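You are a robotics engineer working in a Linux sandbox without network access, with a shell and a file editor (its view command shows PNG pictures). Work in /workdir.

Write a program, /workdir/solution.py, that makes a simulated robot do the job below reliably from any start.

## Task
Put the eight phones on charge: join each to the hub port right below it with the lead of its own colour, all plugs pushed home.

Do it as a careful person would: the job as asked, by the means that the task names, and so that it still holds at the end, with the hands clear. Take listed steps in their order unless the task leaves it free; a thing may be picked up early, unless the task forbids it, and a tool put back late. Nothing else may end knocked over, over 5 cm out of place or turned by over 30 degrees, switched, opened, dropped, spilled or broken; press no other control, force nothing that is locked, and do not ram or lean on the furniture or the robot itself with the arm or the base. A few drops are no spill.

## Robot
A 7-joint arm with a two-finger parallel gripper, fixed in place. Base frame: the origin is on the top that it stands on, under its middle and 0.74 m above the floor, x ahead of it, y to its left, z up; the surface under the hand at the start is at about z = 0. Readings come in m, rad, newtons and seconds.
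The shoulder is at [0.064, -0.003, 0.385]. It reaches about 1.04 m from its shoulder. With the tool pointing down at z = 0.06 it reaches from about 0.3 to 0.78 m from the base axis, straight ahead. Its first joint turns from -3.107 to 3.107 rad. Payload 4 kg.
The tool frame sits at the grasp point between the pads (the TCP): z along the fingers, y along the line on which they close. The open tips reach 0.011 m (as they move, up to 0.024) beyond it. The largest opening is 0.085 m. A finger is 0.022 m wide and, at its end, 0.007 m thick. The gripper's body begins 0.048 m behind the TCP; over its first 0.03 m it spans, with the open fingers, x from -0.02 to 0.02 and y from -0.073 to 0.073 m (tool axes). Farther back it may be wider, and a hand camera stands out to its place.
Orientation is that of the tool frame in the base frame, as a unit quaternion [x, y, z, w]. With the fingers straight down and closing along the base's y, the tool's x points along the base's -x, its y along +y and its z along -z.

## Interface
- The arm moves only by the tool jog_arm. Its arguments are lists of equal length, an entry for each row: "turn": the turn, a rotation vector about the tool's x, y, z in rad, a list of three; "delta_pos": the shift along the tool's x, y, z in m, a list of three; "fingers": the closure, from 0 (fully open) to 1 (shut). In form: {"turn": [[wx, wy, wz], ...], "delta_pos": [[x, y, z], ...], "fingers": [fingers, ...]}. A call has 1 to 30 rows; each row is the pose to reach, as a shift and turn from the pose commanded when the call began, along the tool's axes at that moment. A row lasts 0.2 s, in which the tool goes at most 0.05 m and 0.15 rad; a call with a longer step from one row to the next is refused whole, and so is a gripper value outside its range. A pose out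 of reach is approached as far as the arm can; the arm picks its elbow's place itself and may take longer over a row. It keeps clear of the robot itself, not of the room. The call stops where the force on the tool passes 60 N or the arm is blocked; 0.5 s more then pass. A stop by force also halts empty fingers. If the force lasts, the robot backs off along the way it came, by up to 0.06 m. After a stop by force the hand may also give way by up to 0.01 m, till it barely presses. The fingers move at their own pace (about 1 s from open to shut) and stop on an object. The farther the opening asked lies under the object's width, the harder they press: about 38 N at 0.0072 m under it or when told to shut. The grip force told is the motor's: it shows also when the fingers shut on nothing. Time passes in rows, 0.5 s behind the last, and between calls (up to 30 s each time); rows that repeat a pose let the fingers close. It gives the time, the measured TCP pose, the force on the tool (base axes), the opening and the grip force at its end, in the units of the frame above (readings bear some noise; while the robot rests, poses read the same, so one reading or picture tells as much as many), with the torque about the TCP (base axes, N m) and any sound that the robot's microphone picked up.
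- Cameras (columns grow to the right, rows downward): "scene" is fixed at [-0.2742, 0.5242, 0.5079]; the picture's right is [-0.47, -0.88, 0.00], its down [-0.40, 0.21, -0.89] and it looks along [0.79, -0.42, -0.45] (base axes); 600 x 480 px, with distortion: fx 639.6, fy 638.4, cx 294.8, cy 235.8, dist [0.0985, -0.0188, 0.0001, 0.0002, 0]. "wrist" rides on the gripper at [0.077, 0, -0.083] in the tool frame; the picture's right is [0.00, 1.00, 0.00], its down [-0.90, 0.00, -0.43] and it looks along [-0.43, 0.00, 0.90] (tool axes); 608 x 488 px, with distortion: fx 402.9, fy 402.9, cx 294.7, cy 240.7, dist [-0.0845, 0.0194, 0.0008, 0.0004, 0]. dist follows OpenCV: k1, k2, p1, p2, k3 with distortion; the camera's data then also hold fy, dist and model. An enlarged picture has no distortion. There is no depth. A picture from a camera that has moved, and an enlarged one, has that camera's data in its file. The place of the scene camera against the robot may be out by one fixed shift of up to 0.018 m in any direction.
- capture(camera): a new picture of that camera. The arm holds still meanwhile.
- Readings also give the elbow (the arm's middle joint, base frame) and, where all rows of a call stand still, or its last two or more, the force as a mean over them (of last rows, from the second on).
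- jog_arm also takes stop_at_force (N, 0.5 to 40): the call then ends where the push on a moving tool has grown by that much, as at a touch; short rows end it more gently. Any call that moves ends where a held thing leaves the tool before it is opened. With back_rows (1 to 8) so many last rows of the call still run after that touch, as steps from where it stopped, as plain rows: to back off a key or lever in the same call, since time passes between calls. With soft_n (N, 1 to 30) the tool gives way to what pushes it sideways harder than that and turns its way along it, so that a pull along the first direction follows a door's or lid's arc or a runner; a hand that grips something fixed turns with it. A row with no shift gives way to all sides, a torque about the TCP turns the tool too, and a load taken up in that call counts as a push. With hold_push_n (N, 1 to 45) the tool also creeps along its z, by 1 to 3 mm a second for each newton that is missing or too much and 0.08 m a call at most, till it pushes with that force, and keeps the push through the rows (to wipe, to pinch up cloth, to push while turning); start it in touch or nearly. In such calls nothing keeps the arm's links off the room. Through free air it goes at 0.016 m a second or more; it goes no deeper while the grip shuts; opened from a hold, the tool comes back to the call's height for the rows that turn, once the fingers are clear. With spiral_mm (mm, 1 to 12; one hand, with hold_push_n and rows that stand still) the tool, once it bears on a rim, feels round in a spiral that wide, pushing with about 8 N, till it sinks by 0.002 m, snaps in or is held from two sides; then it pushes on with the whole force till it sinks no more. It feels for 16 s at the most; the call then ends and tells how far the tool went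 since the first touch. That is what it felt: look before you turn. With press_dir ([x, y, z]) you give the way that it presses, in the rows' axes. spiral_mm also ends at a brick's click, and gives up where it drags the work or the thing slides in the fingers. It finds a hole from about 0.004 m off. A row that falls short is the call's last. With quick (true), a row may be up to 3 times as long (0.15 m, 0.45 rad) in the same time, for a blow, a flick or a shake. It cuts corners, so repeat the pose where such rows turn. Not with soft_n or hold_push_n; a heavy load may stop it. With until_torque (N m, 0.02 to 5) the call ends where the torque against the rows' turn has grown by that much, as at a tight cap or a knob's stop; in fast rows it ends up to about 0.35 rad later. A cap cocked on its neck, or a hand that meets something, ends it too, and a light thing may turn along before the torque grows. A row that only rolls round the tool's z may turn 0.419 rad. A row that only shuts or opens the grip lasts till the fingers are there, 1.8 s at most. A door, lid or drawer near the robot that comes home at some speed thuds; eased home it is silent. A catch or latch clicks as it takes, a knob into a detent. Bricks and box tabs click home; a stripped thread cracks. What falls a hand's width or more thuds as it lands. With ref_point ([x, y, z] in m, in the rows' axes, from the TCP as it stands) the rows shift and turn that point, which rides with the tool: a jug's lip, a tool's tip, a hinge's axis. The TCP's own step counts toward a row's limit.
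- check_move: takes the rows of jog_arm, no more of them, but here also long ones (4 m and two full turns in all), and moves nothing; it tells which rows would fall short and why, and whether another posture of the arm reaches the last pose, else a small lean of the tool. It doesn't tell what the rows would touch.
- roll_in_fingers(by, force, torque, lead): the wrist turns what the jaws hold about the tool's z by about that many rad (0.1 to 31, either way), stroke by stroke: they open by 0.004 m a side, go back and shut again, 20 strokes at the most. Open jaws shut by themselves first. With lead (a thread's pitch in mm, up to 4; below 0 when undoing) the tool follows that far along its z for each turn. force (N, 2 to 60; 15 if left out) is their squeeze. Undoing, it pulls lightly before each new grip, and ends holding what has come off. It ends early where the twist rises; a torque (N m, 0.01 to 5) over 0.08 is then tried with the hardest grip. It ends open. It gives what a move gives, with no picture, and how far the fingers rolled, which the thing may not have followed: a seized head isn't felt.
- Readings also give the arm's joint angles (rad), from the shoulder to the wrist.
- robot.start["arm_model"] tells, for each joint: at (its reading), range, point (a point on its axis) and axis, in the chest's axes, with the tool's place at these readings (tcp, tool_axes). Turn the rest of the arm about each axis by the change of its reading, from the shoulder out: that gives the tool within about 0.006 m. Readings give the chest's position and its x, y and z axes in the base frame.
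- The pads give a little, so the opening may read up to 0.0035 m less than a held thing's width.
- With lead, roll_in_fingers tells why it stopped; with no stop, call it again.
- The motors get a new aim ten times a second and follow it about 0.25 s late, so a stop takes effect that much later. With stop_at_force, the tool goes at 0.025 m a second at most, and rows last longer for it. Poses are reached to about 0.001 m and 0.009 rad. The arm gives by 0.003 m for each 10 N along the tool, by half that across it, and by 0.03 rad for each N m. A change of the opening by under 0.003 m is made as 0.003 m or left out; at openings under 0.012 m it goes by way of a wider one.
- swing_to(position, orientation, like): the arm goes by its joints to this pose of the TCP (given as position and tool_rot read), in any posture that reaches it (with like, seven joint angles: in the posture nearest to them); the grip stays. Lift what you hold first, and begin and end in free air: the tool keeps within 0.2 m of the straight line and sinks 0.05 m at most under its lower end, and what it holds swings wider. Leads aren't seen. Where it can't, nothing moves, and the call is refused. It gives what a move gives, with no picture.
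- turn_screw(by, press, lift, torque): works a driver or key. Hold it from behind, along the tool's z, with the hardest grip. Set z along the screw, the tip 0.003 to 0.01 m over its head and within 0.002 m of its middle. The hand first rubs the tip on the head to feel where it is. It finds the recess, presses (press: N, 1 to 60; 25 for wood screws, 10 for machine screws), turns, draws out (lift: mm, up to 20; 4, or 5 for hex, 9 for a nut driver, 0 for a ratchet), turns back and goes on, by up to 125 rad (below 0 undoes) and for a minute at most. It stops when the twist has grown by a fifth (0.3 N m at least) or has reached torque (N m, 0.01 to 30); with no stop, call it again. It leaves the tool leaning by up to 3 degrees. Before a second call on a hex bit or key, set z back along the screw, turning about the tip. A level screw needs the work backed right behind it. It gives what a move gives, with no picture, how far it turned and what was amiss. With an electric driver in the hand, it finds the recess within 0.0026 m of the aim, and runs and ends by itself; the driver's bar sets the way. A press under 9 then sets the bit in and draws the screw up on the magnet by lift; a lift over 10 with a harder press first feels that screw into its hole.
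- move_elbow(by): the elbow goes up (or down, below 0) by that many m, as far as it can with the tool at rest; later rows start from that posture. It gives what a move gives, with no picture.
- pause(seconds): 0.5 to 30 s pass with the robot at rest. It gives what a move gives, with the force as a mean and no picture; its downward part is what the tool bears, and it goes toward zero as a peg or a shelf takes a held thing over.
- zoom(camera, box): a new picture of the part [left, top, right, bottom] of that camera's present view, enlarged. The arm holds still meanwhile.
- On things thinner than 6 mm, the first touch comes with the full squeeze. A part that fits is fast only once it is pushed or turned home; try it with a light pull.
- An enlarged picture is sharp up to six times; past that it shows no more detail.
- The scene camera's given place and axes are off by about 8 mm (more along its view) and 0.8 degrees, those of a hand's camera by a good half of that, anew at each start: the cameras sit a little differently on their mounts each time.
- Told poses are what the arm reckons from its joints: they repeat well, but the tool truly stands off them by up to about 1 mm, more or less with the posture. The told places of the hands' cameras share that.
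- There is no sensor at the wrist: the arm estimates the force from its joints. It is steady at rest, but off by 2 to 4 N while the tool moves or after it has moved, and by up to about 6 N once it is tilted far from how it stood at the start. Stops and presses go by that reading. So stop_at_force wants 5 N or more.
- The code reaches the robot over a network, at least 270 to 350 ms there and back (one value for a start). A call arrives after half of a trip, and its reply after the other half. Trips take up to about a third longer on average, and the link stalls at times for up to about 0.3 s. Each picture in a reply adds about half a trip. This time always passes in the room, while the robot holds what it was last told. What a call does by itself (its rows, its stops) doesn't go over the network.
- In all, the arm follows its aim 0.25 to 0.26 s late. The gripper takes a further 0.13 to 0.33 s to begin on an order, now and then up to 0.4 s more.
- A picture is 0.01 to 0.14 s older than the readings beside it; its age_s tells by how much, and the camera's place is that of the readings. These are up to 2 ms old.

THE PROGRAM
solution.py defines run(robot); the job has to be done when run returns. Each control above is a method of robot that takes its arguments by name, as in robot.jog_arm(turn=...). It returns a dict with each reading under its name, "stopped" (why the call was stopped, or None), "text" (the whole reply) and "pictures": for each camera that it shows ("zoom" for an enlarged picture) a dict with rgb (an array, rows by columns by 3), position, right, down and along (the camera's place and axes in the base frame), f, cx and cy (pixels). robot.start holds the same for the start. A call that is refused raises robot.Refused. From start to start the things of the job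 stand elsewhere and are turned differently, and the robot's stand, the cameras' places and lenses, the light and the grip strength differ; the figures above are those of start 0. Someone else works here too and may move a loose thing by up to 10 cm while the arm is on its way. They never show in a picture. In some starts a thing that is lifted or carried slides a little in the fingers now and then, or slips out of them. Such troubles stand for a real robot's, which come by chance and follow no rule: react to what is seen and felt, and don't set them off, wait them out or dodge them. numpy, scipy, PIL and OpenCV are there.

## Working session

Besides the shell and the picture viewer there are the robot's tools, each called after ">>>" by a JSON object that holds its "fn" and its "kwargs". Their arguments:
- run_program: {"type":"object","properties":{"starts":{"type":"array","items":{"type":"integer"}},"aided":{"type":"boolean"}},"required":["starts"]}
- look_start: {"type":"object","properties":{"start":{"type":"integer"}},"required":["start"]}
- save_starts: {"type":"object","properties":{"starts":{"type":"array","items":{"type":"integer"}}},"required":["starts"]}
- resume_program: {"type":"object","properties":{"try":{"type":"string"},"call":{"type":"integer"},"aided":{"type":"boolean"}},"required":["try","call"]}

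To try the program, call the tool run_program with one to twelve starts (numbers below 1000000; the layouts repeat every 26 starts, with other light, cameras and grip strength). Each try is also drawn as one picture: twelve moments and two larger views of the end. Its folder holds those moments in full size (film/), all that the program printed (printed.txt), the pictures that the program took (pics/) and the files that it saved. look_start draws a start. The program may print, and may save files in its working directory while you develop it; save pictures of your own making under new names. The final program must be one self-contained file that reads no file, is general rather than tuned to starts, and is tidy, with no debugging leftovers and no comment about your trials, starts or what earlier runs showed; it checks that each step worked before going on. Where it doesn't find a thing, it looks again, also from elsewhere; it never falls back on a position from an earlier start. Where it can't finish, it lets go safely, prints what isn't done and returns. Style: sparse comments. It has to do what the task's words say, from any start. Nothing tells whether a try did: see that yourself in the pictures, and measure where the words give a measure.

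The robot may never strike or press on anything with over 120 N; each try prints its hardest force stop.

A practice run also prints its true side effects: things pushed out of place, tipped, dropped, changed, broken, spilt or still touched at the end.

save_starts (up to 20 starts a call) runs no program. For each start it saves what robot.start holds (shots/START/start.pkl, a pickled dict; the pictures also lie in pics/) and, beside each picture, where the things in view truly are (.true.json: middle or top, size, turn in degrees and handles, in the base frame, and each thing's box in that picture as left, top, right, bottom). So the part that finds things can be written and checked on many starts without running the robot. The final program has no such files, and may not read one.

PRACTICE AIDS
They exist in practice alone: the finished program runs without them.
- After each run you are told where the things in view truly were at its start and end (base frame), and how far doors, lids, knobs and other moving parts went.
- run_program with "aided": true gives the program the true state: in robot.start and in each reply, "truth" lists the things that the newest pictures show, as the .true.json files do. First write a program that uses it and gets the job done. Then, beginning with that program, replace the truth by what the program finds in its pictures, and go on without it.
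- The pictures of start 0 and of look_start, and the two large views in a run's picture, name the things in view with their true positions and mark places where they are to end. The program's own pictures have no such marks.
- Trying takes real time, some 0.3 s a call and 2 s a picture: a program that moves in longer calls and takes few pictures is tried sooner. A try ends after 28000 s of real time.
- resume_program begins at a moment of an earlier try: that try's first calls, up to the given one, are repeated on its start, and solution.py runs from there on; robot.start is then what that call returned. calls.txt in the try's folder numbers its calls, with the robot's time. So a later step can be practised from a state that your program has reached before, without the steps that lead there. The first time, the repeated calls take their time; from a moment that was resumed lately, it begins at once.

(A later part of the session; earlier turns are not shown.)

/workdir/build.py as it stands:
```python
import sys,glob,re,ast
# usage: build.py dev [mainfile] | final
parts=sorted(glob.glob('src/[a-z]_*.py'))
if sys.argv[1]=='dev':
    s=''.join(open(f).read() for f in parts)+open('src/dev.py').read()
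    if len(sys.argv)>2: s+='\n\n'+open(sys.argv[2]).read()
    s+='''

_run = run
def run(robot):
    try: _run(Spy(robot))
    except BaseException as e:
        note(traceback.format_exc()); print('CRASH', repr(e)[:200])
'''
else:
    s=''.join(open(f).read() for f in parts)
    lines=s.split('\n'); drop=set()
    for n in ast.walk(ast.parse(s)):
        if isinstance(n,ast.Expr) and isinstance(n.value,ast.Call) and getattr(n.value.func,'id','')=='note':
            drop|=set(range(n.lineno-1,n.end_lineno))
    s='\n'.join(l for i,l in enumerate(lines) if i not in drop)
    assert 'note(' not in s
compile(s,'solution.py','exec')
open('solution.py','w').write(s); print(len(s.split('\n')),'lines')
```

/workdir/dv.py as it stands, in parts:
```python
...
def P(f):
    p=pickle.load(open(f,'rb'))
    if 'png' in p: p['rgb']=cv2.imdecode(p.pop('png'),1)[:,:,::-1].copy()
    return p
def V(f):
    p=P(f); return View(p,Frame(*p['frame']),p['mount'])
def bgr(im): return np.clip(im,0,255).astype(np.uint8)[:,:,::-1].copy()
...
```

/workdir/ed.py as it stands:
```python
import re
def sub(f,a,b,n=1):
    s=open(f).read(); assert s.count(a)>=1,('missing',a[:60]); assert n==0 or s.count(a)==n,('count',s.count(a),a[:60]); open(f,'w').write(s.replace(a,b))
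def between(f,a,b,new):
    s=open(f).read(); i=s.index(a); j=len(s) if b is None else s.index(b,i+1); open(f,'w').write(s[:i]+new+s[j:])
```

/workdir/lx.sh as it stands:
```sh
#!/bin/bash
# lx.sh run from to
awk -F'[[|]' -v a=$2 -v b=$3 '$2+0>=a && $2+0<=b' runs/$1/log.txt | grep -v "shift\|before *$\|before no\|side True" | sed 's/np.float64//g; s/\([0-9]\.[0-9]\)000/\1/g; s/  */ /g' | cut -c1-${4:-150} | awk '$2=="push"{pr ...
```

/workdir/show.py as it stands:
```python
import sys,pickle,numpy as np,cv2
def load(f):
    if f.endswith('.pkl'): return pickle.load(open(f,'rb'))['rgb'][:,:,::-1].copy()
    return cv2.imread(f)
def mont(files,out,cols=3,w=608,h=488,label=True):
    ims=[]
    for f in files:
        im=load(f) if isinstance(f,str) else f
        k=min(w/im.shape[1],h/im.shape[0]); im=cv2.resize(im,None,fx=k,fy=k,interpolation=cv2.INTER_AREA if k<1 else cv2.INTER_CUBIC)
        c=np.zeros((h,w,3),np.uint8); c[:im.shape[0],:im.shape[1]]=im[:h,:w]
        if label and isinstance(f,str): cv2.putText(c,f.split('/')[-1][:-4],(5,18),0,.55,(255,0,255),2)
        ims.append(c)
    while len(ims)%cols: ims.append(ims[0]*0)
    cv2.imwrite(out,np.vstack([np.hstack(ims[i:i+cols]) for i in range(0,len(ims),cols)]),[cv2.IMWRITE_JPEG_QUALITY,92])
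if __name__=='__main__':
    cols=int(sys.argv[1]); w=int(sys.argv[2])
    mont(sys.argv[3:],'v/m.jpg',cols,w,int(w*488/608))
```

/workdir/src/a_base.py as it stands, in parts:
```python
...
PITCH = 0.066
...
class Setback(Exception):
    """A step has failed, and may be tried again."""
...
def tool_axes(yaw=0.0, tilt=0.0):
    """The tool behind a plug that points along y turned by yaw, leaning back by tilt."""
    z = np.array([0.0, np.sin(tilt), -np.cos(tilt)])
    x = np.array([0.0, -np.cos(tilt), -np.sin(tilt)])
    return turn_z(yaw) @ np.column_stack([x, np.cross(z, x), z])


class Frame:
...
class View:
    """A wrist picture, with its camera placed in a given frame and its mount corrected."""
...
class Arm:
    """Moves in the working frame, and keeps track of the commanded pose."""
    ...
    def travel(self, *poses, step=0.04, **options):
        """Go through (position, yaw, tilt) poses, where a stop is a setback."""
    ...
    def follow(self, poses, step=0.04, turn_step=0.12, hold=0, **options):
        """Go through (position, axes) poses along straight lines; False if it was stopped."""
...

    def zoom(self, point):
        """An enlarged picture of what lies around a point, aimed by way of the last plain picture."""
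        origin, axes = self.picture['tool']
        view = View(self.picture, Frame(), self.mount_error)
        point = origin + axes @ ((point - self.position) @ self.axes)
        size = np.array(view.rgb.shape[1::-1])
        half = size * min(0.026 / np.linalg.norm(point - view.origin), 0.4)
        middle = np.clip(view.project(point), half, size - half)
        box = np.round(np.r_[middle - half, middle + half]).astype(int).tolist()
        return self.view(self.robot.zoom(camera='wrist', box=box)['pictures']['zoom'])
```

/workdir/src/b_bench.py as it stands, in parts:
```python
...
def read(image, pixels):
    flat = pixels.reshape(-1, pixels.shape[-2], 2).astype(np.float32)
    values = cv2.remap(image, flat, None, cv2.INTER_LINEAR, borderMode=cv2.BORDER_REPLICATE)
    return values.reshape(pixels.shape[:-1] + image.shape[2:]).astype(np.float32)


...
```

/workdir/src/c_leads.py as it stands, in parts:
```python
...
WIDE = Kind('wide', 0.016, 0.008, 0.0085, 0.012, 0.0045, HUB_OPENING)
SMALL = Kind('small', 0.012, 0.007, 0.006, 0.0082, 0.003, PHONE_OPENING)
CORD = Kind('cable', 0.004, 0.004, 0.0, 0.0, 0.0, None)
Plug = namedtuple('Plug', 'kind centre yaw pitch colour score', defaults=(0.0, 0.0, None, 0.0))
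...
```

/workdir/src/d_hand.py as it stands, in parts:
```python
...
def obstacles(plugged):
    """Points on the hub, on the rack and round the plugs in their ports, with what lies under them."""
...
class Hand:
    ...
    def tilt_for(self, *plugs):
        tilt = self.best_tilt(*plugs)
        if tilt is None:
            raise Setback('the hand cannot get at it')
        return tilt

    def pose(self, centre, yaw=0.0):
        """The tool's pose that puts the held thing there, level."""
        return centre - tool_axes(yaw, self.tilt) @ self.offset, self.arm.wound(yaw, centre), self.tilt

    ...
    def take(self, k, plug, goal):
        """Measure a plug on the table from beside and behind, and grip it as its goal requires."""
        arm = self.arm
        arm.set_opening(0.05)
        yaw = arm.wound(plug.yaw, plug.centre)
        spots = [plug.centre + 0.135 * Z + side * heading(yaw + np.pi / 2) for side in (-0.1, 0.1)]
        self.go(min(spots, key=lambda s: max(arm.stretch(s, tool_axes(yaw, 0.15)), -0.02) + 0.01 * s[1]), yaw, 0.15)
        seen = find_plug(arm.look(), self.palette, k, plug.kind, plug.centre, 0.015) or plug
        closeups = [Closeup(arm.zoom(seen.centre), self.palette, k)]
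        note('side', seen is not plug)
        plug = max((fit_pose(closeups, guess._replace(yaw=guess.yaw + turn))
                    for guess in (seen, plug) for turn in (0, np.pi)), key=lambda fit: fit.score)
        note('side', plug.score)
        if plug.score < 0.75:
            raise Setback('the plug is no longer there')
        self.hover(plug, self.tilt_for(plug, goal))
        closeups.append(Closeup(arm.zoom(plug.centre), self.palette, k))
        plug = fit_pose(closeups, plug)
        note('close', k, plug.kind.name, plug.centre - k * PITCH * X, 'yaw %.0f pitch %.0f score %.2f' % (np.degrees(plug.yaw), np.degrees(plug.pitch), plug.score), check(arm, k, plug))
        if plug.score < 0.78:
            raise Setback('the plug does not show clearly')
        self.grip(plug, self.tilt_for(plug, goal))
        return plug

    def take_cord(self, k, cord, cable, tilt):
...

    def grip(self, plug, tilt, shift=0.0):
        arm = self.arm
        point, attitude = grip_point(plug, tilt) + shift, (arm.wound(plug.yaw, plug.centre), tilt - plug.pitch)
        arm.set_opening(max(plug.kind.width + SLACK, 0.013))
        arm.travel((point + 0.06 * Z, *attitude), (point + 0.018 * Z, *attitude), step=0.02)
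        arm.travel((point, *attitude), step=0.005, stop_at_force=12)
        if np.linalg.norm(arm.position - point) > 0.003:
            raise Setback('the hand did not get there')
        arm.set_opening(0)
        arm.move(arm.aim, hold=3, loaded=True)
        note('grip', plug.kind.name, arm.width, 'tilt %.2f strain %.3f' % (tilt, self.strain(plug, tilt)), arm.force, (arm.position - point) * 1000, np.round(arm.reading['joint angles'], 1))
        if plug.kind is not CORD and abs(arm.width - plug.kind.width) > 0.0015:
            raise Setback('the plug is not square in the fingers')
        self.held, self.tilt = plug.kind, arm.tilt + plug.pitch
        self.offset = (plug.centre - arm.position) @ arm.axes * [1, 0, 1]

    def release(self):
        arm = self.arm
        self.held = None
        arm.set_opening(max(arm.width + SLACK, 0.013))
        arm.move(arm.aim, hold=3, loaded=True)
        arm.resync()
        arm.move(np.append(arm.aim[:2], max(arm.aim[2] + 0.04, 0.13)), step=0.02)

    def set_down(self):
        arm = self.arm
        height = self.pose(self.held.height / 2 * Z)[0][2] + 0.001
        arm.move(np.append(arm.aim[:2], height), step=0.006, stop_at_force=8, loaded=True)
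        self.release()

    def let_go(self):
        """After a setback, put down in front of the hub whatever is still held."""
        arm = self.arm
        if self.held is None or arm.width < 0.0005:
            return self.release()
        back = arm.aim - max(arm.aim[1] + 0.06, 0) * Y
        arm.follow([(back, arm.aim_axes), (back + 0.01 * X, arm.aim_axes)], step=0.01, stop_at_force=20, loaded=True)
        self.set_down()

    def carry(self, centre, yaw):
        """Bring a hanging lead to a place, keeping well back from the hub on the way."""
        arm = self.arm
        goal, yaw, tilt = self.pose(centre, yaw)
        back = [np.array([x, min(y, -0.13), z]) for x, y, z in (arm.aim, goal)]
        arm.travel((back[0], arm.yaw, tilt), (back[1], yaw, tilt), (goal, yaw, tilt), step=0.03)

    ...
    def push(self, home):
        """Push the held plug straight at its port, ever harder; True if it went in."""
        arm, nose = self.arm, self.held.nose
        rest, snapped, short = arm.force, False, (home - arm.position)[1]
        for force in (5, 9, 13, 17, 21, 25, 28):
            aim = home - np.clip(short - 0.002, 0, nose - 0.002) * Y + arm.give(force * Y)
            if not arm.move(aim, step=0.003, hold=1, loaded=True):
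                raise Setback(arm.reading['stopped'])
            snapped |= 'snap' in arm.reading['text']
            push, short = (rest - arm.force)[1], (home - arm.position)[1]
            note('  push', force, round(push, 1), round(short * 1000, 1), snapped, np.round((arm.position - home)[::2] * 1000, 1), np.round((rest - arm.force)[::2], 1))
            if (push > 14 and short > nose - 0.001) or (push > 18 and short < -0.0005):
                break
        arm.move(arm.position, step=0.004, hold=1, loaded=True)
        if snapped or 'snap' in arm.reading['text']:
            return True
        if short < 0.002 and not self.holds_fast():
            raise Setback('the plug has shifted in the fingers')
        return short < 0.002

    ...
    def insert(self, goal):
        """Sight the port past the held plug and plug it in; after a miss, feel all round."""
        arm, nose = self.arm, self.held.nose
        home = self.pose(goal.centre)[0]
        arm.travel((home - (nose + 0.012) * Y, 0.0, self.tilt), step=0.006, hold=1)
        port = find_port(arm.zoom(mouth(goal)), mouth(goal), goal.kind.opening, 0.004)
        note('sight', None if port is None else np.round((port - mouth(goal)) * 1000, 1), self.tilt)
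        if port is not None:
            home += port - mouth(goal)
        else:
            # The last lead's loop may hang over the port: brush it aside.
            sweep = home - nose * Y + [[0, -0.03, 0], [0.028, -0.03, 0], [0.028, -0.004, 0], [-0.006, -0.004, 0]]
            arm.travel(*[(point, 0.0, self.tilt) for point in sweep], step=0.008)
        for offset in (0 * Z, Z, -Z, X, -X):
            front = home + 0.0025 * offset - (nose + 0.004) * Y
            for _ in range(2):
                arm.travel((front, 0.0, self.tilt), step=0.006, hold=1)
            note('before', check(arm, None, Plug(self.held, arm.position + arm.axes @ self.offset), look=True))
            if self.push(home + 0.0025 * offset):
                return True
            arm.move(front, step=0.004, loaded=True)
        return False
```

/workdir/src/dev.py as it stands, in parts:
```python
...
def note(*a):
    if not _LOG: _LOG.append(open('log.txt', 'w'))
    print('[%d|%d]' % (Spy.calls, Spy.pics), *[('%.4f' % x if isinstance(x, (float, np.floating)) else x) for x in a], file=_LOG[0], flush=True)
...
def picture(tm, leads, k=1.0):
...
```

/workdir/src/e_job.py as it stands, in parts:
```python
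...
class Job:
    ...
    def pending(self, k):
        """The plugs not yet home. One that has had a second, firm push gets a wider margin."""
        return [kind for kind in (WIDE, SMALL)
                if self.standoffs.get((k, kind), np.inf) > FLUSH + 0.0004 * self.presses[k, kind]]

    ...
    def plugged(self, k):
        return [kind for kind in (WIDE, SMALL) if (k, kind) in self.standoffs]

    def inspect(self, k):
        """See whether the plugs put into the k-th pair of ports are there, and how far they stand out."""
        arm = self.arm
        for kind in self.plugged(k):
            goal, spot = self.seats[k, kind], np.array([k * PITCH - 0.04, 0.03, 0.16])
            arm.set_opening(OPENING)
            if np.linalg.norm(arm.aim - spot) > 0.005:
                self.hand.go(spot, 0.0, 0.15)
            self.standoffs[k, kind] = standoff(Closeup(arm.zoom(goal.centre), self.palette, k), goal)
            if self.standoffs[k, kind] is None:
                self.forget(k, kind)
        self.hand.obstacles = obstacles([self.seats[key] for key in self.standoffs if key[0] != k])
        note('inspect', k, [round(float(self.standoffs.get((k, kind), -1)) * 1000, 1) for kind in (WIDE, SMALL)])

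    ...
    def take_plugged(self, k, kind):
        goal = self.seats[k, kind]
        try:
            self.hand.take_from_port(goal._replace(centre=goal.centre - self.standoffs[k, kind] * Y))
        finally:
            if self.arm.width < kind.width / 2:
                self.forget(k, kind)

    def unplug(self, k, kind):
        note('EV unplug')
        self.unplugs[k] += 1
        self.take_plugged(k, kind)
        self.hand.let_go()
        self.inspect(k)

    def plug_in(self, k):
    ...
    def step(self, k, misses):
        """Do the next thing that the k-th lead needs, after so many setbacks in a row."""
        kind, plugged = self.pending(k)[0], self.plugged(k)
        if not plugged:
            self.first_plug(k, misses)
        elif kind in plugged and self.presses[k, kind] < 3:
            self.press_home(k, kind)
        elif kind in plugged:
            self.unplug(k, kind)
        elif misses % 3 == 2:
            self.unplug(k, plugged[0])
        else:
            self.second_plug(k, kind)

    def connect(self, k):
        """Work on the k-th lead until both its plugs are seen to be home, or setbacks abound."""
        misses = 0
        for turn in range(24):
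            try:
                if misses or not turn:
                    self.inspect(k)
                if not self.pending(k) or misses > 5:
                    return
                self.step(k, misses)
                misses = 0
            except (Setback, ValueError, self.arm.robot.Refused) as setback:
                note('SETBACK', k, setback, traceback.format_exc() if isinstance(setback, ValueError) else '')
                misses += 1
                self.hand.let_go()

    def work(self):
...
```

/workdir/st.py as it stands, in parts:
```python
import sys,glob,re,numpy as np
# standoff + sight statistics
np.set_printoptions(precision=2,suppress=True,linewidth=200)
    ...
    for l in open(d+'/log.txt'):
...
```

View /workdir/v/m.jpg

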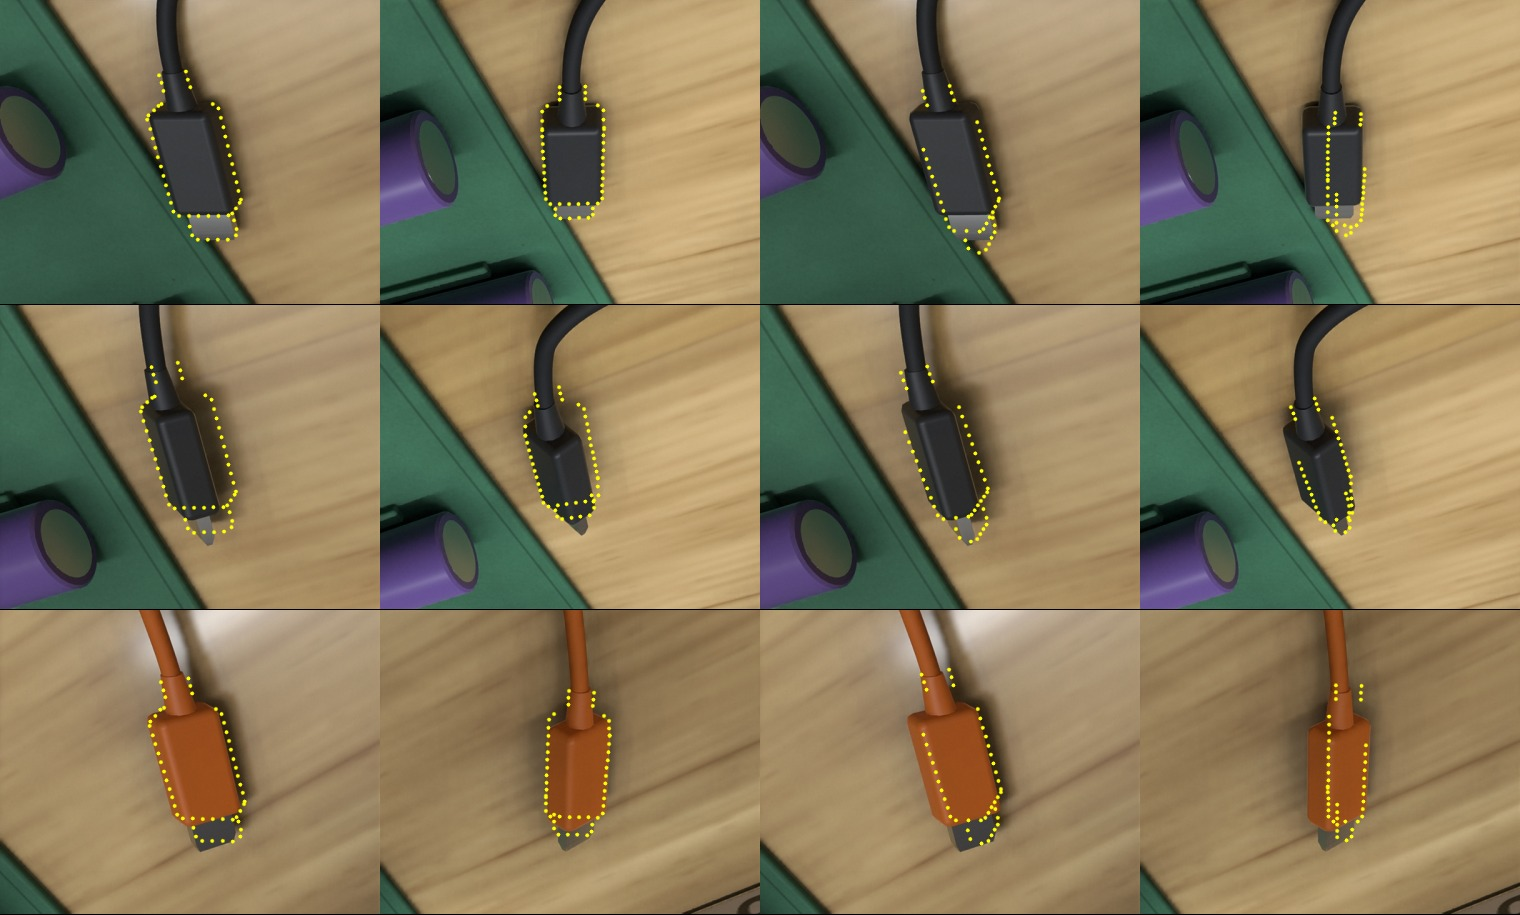

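```bash
cd /workdir && python3 - <<'E'
import sys; sys.argv=['','032','033']
exec(open('ps.py').read().split("if __name__")[0])
import numpy as np
r=sorted(((np.linalg.norm(x[4][2]),x[0],x[5],x[1],x[2],x[4]) for x in rows),reverse=True)
for x in r[:14]: print(x)
print([ (x[0],x[5],' '.join('%.0f/%.1f'%y for y in x[3])) for x in rows if x[2] and any(p>10 and s>(5.9 if x[1]=='wide' else 3.4) for p,s in x[3])])
E
./lx.sh 033_start23 625 770 | cut -c1-170 | grep -v standoff
```

```text
(np.float64(3.566510900025402), '033_start19', '719', 'small', False, (0.0125, 0.65, [2.0, -1.4, 2.6]))
(np.float64(2.147091055358389), '032_start22', '548', 'wide', False, (0.0161, 0.3, [0.6, 0.5, 2.0]))
(np.float64(2.147091055358389), '032_start22', '540', 'wide', False, (0.0161, 0.3, [0.6, 0.5, 2.0]))
(np.float64(2.147091055358389), '032_start22', '531', 'wide', False, (0.0161, 0.3, [0.6, 0.5, 2.0]))
(np.float64(2.090454496036687), '032_start24', '1738', 'small', True, (0.0119, 0.4, [1.2, 0.2, 1.7]))
(np.float64(1.5066519173319364), '032_start18', '687', 'small', True, (0.0122, 0.15, [0.1, -0.1, 1.5]))
(np.float64(1.3601470508735443), '032_start18', '573', 'wide', True, (0.016, 0.15, [-1.0, 0.7, -0.6]))
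(np.float64(1.3490737563232043), '033_start1', '96', 'wide', True, (0.016, 0.15, [1.3, 0.3, 0.2]))
(np.float64(1.3152946437965907), '033_start8', '585', 'wide', True, (0.016, 0.15, [-0.2, 0.0, 1.3]))
(np.float64(1.3152946437965904), '032_start14', '124', 'small', True, (0.012, 0.15, [-1.1, 0.4, 0.6]))
(np.float64(1.2369316876852983), '033_start19', '2069', 'wide', True, (0.016, 0.2, [1.0, 0.2, 0.7]))
(np.float64(1.2206555615733703), '033_start4', '516', 'wide', True, (0.0161, 0.15, [0.8, -0.6, 0.7]))
(np.float64(1.212435565298214), '033_start25', '391', 'small', True, (0.012, 0.25, [0.7, 0.7, 0.7]))
(np.float64(1.2083045973594573), '033_start19', '2794', 'wide', True, (0.016, 0.35, [-0.8, -0.1, -0.9]))
[('032_start18', '278', '8/5.0 10/3.5 11/-0.1 16/-0.4'), ('033_start12', '300', '8/4.8 11/3.7 10/-0.4 16/-0.7 18/-0.8 21/-1.1'), ('033_start19', '2865', '6/7.1 12/6.6 16/6.5 18/4.2 17/-1.1 23/-1.4'), ('033_start5', '163', '7/7.7 10/6.2 14/4.9 12/0.6 20/0.4 23/0.2 25/0.1')]
[627|184] sight [-0.3 0. 0.3] 0.3508
5.6/6.6 10.5/5.5 14.8/4.6 18.3/3.6 20.4/0.7 20.0/-4.4 
[638|185] EV pull 0.0891
[643|186] inspect 7 [4.8, -1000.0]
[643|186] EV press
[647|186] grip wide 0.0159 tilt 0.35 strain 0.009 [ 0.4006 -0.4995 -0.9 ] [-0.3715 -0.5895 0.1801] [ 0.2 1.5 -0.3 0.3 -0. 1.2 -1.8]
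6.9/4.6 10.2/4.3 14.4/3.4 
[651|186] ! jog_arm None ['heard: snap']
14.9/-1.1 19.8/-1.3 
[657|187] inspect 7 [-1.0, -1000.0]
[662|190] side 1.0468
[664|191] close 7 small [ 0.0599 -0.0771 0.0037] yaw -37 pitch -1 score 1.05 no truth
[667|191] grip small 0.0120 tilt 0.50 strain -0.046 [-0.3994 -0.5005 0.6 ] [-0.0365 -0.3898 0.0397] [ 0.1 1.4 -0.4 0.8 -0. 0.6 -2.3]
[670|192] sight [2.1 0. 0. ] 0.5031
5.8/5.1 11.5/4.9 15.2/4.7 17.3/3.5 19.1/-1.5 
[680|193] EV pull 1.0916
[688|195] inspect 7 [1.3, -1000.0]
[688|195] EV press
[692|195] grip wide 0.0159 tilt 0.35 strain 0.010 [-0.7992 -0.601 0.1 ] [-0.1755 -0.9893 0.0801] [ 0.2 1.5 -0.4 0.3 0.1 1.2 -1.8]
6.2/1.4 7.7/0.3 10.4/-0.7 14.9/-0.9 18.8/-1.1 
[699|195] EV pull 0.0890
[704|196] inspect 7 [-1.0, -1000.0]
[706|197] EV cannot (array([ 0.0291, -0.0335, 0.0035]), -0.13)
[706|197] EV unplug
[710|197] grip wide 0.0159 tilt 0.35 strain 0.011 [-0.2994 -0.5004 -0.4 ] [-0.479 -0.4397 -0.5199] [ 0.2 1.5 -0.4 0.3 0.1 1.2 -1.8]
[711|197] ! jog_arm None ['heard: pop']
[716|198] inspect 7 [-1000.0, -1000.0]
[728|203] scan 7:2/0.7 map203
[728|203] park 7 drag 6 [ 0.4969 -0.1396 0.002 ] [ 0.48 -0.33 0. ] 0.0
[734|204] grip cable 0.0021 tilt -0.40 strain -0.022 [ 0.3004 -0.2996 0.3 ] [ 0.2777 -0.1574 -0.0958] [-0.1 1.5 -0.9 0.6 0.7 1. 0.9]
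[750|209] scan 7:2/0.8 map209
[753|211] side 1.0150
[755|212] close 7 wide [ 0.0023 -0.2121 0.0059] yaw 4 pitch 11 score 1.01 no truth
[758|212] grip wide 0.0159 tilt 0.40 strain -0.013 [ 0.5001 -0.0994 -0.6 ] [ 0.3874 -0.4018 1.0023] [ 0. 1.4 -0.3 0.5 0.1 1.2 -1.6]
[759|212] ! jog_arm stopped in row 6: the held thing left the tool; the commanded pose is now the measured one ['heard: thud']
[759|212] SETBACK 7 stopped in row 6: the held thing left the tool; the commanded pose is now the measured one 
[761|212] inspect 7 [-1000.0, -1000.0]
```

```bash
cd /workdir && python3 st.py 033 1 | cut -c1-400 | head -30; grep -h "sight" runs/033_start8/log.txt | sed -n 7,10p;  python3 - <<'E'
from dv import *
ims=[]
for r,n in ((23,192),(23,228),(8,169),(4,127),(21,77),(23,184)):
    ims.append(bgr(V('runs/033_start%d/p%03d.pkl'%(r,n)).rgb))
mont(ims,'v/m.jpg',3,456,366)
E
```

```text
start1 wide y -1.2..-0.0 small y -1.0..-0.8 200:s0.66/-1.0 202:s0.68/-1.0
     0w(0.7,0.1) 0s(0.1,0.3) 1w(0.7,0.) 1s(0.2,0.4) 2w(0.7,0.3) 2s(0.1,0.) 3w(0.6,0.3) 3s(0.2,0.2) 4w(0.3,0.1) 4s(0.4,0.3) 5w(0.6,0.1) 5s(-0.1,0.1) 6w(0.5,0.3) 6s(0.,0.2) 7w(0.7,0.3) 7s(-0.3,0.1)
start2 wide y -1.5..-0.2 small y -1.2..-0.8 218:s0.64/-1.0 220:s0.64/-0.8
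     0w(0.1,0.2) 0s(0.2,0.2) 1w(-0.1,0.) 1s(-0.1,0.1) 2w(-0.1,0.1) 2s(-0.1,0.1) 3w(-0.1,-0.2) 3s(0.,0.2) 4w(-0.1,-0.2) 4s(0.1,0.1) 5w(-0.1,-0.2) 5s(-0.1,0.1) 6w(0.2,-0.) 6s(-0.1,-0.1) 7w(0.1,0.1) 7s(0.1,0.2)
start4 wide y -1.0..0.2 small y -1.2..-1.0 196:s0.63/-0.8 198:s0.64/-0.8
     0w(-0.,0.1) 0s(-0.2,0.3) 1w(0.3,0.4) 1s(0.,0.3) 2w(0.2,1.2) 2s(-0.,0.2) 3w(-0.1,0.) 3s(-0.1,0.2) 4w(-0.1,-0.4) 4s(-0.1,-0.) 5w(0.,0.1) 5s(-0.1,0.2) 6w(0.,0.1) 6s(0.1,-0.1) 7w(0.1,-0.) 7s(-0.,0.)
start5 wide y -1.2..0.2 small y -1.2..-0.5 212:s0.65/-1.2 214:s0.64/-1.0
     0w(0.,-0.4) 0s(-0.1,-0.4) 1w(0.1,-0.5) 1s(0.1,-0.1) 2w(0.1,-0.1) 2s(-0.2,-0.3) 3w(-0.,-0.3) 3s(-0.5,-0.3) 4w(-0.1,-0.5) 4s(-0.1,-0.2) 5w(-0.,-0.1) 5s(-0.1,-0.2) 6w(0.1,-0.3) 6s(0.1,-0.1) 7w(0.,-0.1) 7s(0.2,-0.1)
start8 wide y -1.2..-0.0 small y -1.5..-0.8 172:s0.49/5.2G 268:s0.64/-1.0 270:s0.64/-1.0
     0w(0.1,0.) 0s(0.,-0.3) 1w(-0.1,0.1) 1s(-0.2,0.1) 2w(0.1,0.6) 2s(0.,0.) 3w(-0.2,-0.1) 3s(0.,0.2) 3s(-0.1,0.3) 4w(-0.,-0.) 4s(-0.1,0.) 5w(-0.1,-0.2) 5s(-0.1,-0.1) 6w(-0.1,0.2) 6s(0.1,0.1) 7w(-0.1,-0.1) 7s(0.,0.2)
start11 wide y -1.5..-0.0 small y -1.2..-0.5 194:s0.64/-1.8 196:s0.65/-1.8
     0w(-0.,-0.) 0s(-0.1,-0.) 1w(0.1,-0.1) 1s(0.1,-0.2) 2w(0.1,-0.3) 2s(0.,-0.1) 3w(0.1,0.) 3s(-0.2,-0.3) 4w(-0.1,-0.2) 4s(-0.3,-0.3) 5w(0.,-0.2) 5s(0.1,-0.1) 6w(-0.2,0.) 6s(-0.2,-0.1) 7w(-0.1,-0.1) 7s(-0.3,0.)
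start12 wide y -1.2..-0.0 small y -1.2..-0.5 224:w0.42/7.8 249:s0.67/-0.5 251:s0.67/-0.5
     0w(-0.1,-0.1) 0s(-0.,0.) 1w(-0.2,-0.2) 1s(0.,-0.) 2w(-0.,-0.1) 2s(-0.3,0.2) 3w(-0.2,0.2) 3s(-0.1,0.1) 4w(-0.,-0.2) 4s(-0.3,-0.) 5w(-0.2,-0.2) 5s(-0.1,0.) 6w(0.1,0.4) 6s(-0.1,0.1) 7w(-0.1,0.3) 7w(0.1,0.1) 7s-
start19 wide y -1.5..0.2 small y -1.2..-0.2 212:s0.46/5.0G 214:w0.42/8.2 234:w0.46/8.2 261:w0.43/8.2 272:w0.40/8.5 306:w0.38/8.2 317:w1.01/2.8 320:w0.40/8.2 339:w0.39/8.2 366:w0.39/8.5 385:w0.39/8.2 396:w1.02/1.2 399:w0.39/8.5 418:w0.40/8.0 437:w0.41/8.2 452:w0.39/8.2 471:w0.38/8.2 484:w0.35/8.0 503:w0.34/8.5 505:s0.35/-1.0G 523:w0.36/7.8 575:w0.37/8.0 597:w0.39/8.8 625:w0.39/7.8 647:w0.40/7.8 666
     0w(0.2,0.1) 0s(-0.1,-0.2) 1w(0.3,-0.2) 1s(-0.1,-0.1) 2w(-0.1,-0.5) 2s(0.1,-0.4) 3w(0.,-0.2) 3s(0.1,-0.4) 4w(0.2,-0.2) 4s(0.1,-0.5) 5w(0.,-0.1) 5s(-0.2,-0.1) 6w(0.1,-0.2) 6s(-0.1,-0.2) 7w(-0.,0.2) 7s(-0.,0.2) 7w(-0.1,0.3) 7w(-0.3,0.1) 7w(-0.6,2.5) 7w(-0.,0.3) 7w(-0.5,1.7) 7w(-0.3,0.3) 7w(-0.5,1.1) 7w(-0.3,0.2) 7w(-0.4,1.6) 7w(-0.2,0.3) 7w(-0.4,0.2) 7w(-0.4,2.7) 7w(-0.1,0.2) 7w(-0.5,0.9) 7w(0.1
start20 wide y -1.2..0.2 small y -1.0..-0.2 200:s0.66/-0.8 202:s0.66/-0.8
     0w(0.1,0.1) 0s(-0.2,0.1) 1w(0.2,-0.) 1s(-0.3,0.2) 2w(-0.1,-0.3) 2s(-0.1,0.1) 3w(-0.,-0.3) 3s(0.2,0.1) 4w(-0.1,-0.) 4s(0.2,-0.2) 5w(-0.1,-0.2) 5s(-0.2,-0.) 6w(-0.2,-0.1) 6s(-0.1,-0.) 7w(-0.2,0.1) 7s(-0.1,-0.3)
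start21 wide y -1.2..0.2 small y -1.2..-0.8 79:w1.17/4.5 189:s0.66/-1.0 191:s0.65/-0.8
     0w(-0.1,0.2) 0s(-0.1,0.2) 1w(0.,0.3) 1s(-0.5,0.4) 2w(-0.2,0.5) 2s(0.1,-0.1) 3w(-0.2,0.) 3s(-0.1,-0.2) 4w(-0.2,0.1) 4s(-0.2,0.) 5w(-0.2,0.1) 5s(-0.1,-0.) 6w(-0.3,0.) 6s(0.,-0.2) 7w(-0.2,-0.1) 7s(-0.,-0.)
start23 wide y -1.5..-0.2 small y -1.2..-0.5 186:w0.80/4.8 194:w1.00/1.2 195:s0.48/5.0G 198:w0.39/7.2 231:s0.68/-0.8 233:s0.67/-0.8
     0w(-0.6,0.1) 0s(-0.4,0.2) 1w(-0.6,-0.) 1s(-0.6,-0.4) 2w(-0.3,-0.) 2s(0.2,0.) 3w(-0.5,-0.2) 3s(-0.5,-0.2) 4w- 4s(-0.5,-0.) 5w(-0.2,0.) 5s(-0.5,-0.1) 6w(-0.1,-0.1) 6s(-0.4,0.1) 7w(-0.3,0.3) 7s(2.1,0.) 7w(-0.2,0.2) 7s-
start25 wide y -1.2..-0.0 small y -1.2..-0.2 212:s0.62/-1.0 214:s0.63/-1.8
     0w(-0.2,-0.1) 0s(-0.,-0.3) 1w(-0.,-0.1) 1s(-0.4,-0.4) 2w(-0.2,-0.1) 2s(-0.3,-0.2) 3w(-0.3,-0.2) 3s(-0.2,-0.2) 4w(-0.7,-0.1) 4s(-0.3,-0.3) 5w(-0.4,-0.2) 5s(-0.1,-0.5) 6w(-0.3,-0.6) 6s(-0.2,-0.3) 7w(-0.2,-0.3) 7s(-0.5,0.1)
[461|162] sight [-0.2  0.  -0.1] 0.1526
[487|169] sight [0.  0.  0.2] 0.1500
[520|177] sight [-0.1  0.   0.3] 0.1539
[581|195] sight [-0.  0. -0.] 0.1533
```

View /workdir/v/m.jpg

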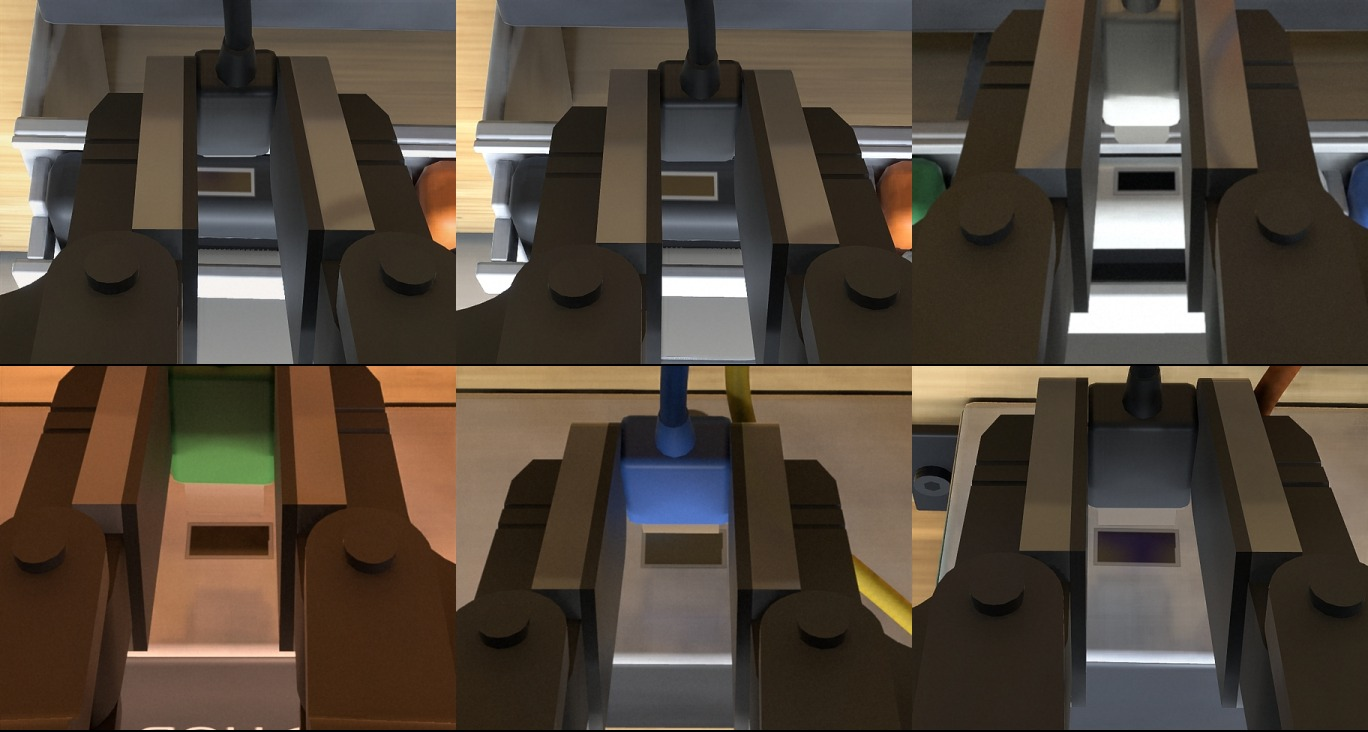

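```bash
cd /workdir && python3 - <<'E'
from ed import *
A,D,J='src/a_base.py','src/d_hand.py','src/e_job.py'
sub(A,'''    def zoom(self, point):
        """An enlarged picture of what lies around a point, aimed by way of the last plain picture."""
        origin, axes = self.picture['tool']
        view = View(self.picture, Frame(), self.mount_error)
        point = origin + axes @ ((point - self.position) @ self.axes)
''','''    def outlook(self):
        """The last plain picture's camera, moved to where it now is."""
        origin, axes = self.picture['tool']
        view, turn = View(self.picture, Frame(), self.mount_error), self.axes @ axes.T
        view.origin, view.axes = self.position + turn @ (view.origin - origin), turn @ view.axes
        return view

    def zoom(self, point):
        """An enlarged picture of what lies around a point."""
        view = self.outlook()
''')
sub(D,'''        arm.travel((home - (nose + 0.012) * Y, 0.0, self.tilt), step=0.006, hold=1)
''','''        aside = 0.5 * (arm.outlook().origin - arm.position)[0]
        arm.travel((home + [aside, -nose - 0.012, -0.004], 0.0, self.tilt), step=0.006, hold=1)
''')
sub(D,'''            if (push > 14 and short > nose - 0.001) or (push > 18 and short < -0.0005):
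''','''            if (push > 10 and short > nose - 0.0016) or (push > 18 and short < -0.0005) or short < -0.004:
''')
sub(D,'''        if plug.kind is not CORD and abs(arm.width - plug.kind.width) > 0.0015:
            raise Setback('the plug is not square in the fingers')
        self.held, self.tilt = plug.kind, arm.tilt + plug.pitch
        self.offset = (plug.centre - arm.position) @ arm.axes * [1, 0, 1]
''','''        if plug.kind is not CORD and abs(arm.width - plug.kind.width) > 0.0015:
            raise Setback('the plug is not square in the fingers')
        self.held, self.tilt = plug.kind, arm.tilt + plug.pitch
        self.offset = (plug.centre - arm.position) @ arm.axes * [1, 0, 1]
        return np.linalg.norm(arm.position - point)
''')
sub(D,'''        self.grip(plug, self.tilt_for(plug, goal))
        return plug
''','''        if self.grip(plug, self.tilt_for(plug, goal)) > 0.002:
            raise Setback('a finger has landed on something')
        return plug
''')
sub(D,'''    def grip(self, plug, tilt, shift=0.0):
''','''    def grip(self, plug, tilt, shift=0.0):
        """Close the fingers on a plug or cable. Returns how far the hand was deflected."""
''')
s=open(D).read()
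old=s[s.index("    def let_go(self):"):s.index("    def carry(")]
new='''    def let_go(self, spot=None):
        """Put down whatever is still held: a plug, if a spot is given, there and well back from the hub."""
        arm = self.arm
        if self.held is None or arm.width < 0.0005:
            return self.release()
        if spot and self.held is not CORD and np.linalg.norm((arm.aim - spot.centre)[:2]) < 0.17:
            there, yaw, tilt = self.pose(spot.centre + 0.016 * Z, spot.yaw)
            back = np.array([arm.aim[0], min(arm.aim[1], there[1] + 0.03), max(arm.aim[2], there[2] - 0.01)])
            arm.follow([(back, arm.aim_axes), (there, tool_axes(yaw, tilt))], step=0.01, stop_at_force=20, loaded=True)
        self.set_down()

'''
open(D,'w').write(s.replace(old,new))
sub(J,'''    def unplug(self, k, kind):
        note('EV unplug')
        self.unplugs[k] += 1
        self.take_plugged(k, kind)
        self.hand.let_go()
        self.inspect(k)
''','''    def let_go(self, k):
        """Put a held plug down where it is easy to take again."""
        if set(self.plugged(k)) - {self.hand.held}:
            self.hand.let_go(Plug(SMALL, np.array([k * PITCH + 0.046, -0.092, 0.004]), -0.55))
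        else:
            self.hand.let_go(Plug(WIDE, np.array([k * PITCH + 0.01, -0.075, 0.004])))

    def unplug(self, k, kind):
        note('EV unplug')
        self.unplugs[k] += 1
        self.take_plugged(k, kind)
        self.let_go(k)
        self.inspect(k)
        if k > 0 and not self.pending(k - 1):
            self.inspect(k - 1)
            self.connect(k - 1)
''')
sub(J,'''                misses += 1
                self.hand.let_go()
''','''                misses += 1
                self.let_go(k)
''')
E
grep -n "let_go" src/*.py
```

```text
src/d_hand.py:165:    def let_go(self, spot=None):
src/e_job.py:217:    def let_go(self, k):
src/e_job.py:220:            self.hand.let_go(Plug(SMALL, np.array([k * PITCH + 0.046, -0.092, 0.004]), -0.55))
src/e_job.py:222:            self.hand.let_go(Plug(WIDE, np.array([k * PITCH + 0.01, -0.075, 0.004])))
src/e_job.py:228:        self.let_go(k)
src/e_job.py:278:                self.let_go(k)
src/e_job.py:300:            job.hand.let_go()
```

```bash
cd /workdir && python3 - <<'E'
from ed import *
A,D,J='src/a_base.py','src/d_hand.py','src/e_job.py'
sub(D,"np.linalg.norm((arm.aim - spot.centre)[:2]) < 0.17","np.linalg.norm((arm.aim - spot.origin)[:2]) < 0.17")
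sub(D,"self.pose(spot.centre + 0.016 * Z, spot.yaw)","self.pose(spot.origin + 0.02 * Z, spot.yaw)")
sub(D,'"""Put down whatever is still held: a plug, if a spot is given, there and well back from the hub."""','"""Put down whatever is still held; a plug goes to the spot if that is near."""')
sub(J,'''        if set(self.plugged(k)) - {self.hand.held}:
            self.hand.let_go(Plug(SMALL, np.array([k * PITCH + 0.046, -0.092, 0.004]), -0.55))
        else:
            self.hand.let_go(Plug(WIDE, np.array([k * PITCH + 0.01, -0.075, 0.004])))
''','''        tethered = set(self.plugged(k)) - {self.hand.held}
        x, y, yaw = (0.046, -0.092, -0.55) if tethered else (0.01, -0.075, 0.0)
        self.hand.let_go(Frame([k * PITCH + x, y, 0], yaw))
''')
sub(J,'''        if k > 0 and not self.pending(k - 1):
            self.inspect(k - 1)
            self.connect(k - 1)
''','''        if k > 0 and not self.pending(k - 1):
            # The neighbour's loop hangs close by, and may have been caught.
            self.connect(k - 1)
''')
sub(J,'''        self.hand.obstacles = obstacles([self.seats[key] for key in self.standoffs if key[0] != k])
        note('inspect\'''','''        note('inspect\'''')
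sub(J,'''        kind, plugged = self.pending(k)[0], self.plugged(k)
''','''        kind, plugged = self.pending(k)[0], self.plugged(k)
        self.hand.obstacles = obstacles([self.seats[key] for key in self.standoffs if key[0] != k])
''')
E
python3 build.py dev && python3 - <<'E'
from dv import *
# outlook(): zoom box check against an old picture
class R: start={'position':[0,0,0],'tool_rot':[0,1,0,0]}
p=P('runs/033_start23/p189.pkl'); a=Arm(R); a.frame=Frame(*p['frame']); a.mount_error=p['mount']; a.picture=p
a.reading={'position':p['tool'][0],'tool_rot':Rotation.from_matrix(p['tool'][1]).as_quat()}
v=a.outlook(); w=V('runs/033_start23/p189.pkl'); print(v.origin,w.origin,np.abs(v.axes-w.axes).max(),(v.origin-a.position)@a.axes)
E
```

```text
1546 lines
[ 0.3965 -0.0905  0.2085] [ 0.3965 -0.0905  0.2085] 3.3306690738754696e-16 [ 0.0713 -0.0072 -0.0815]
```

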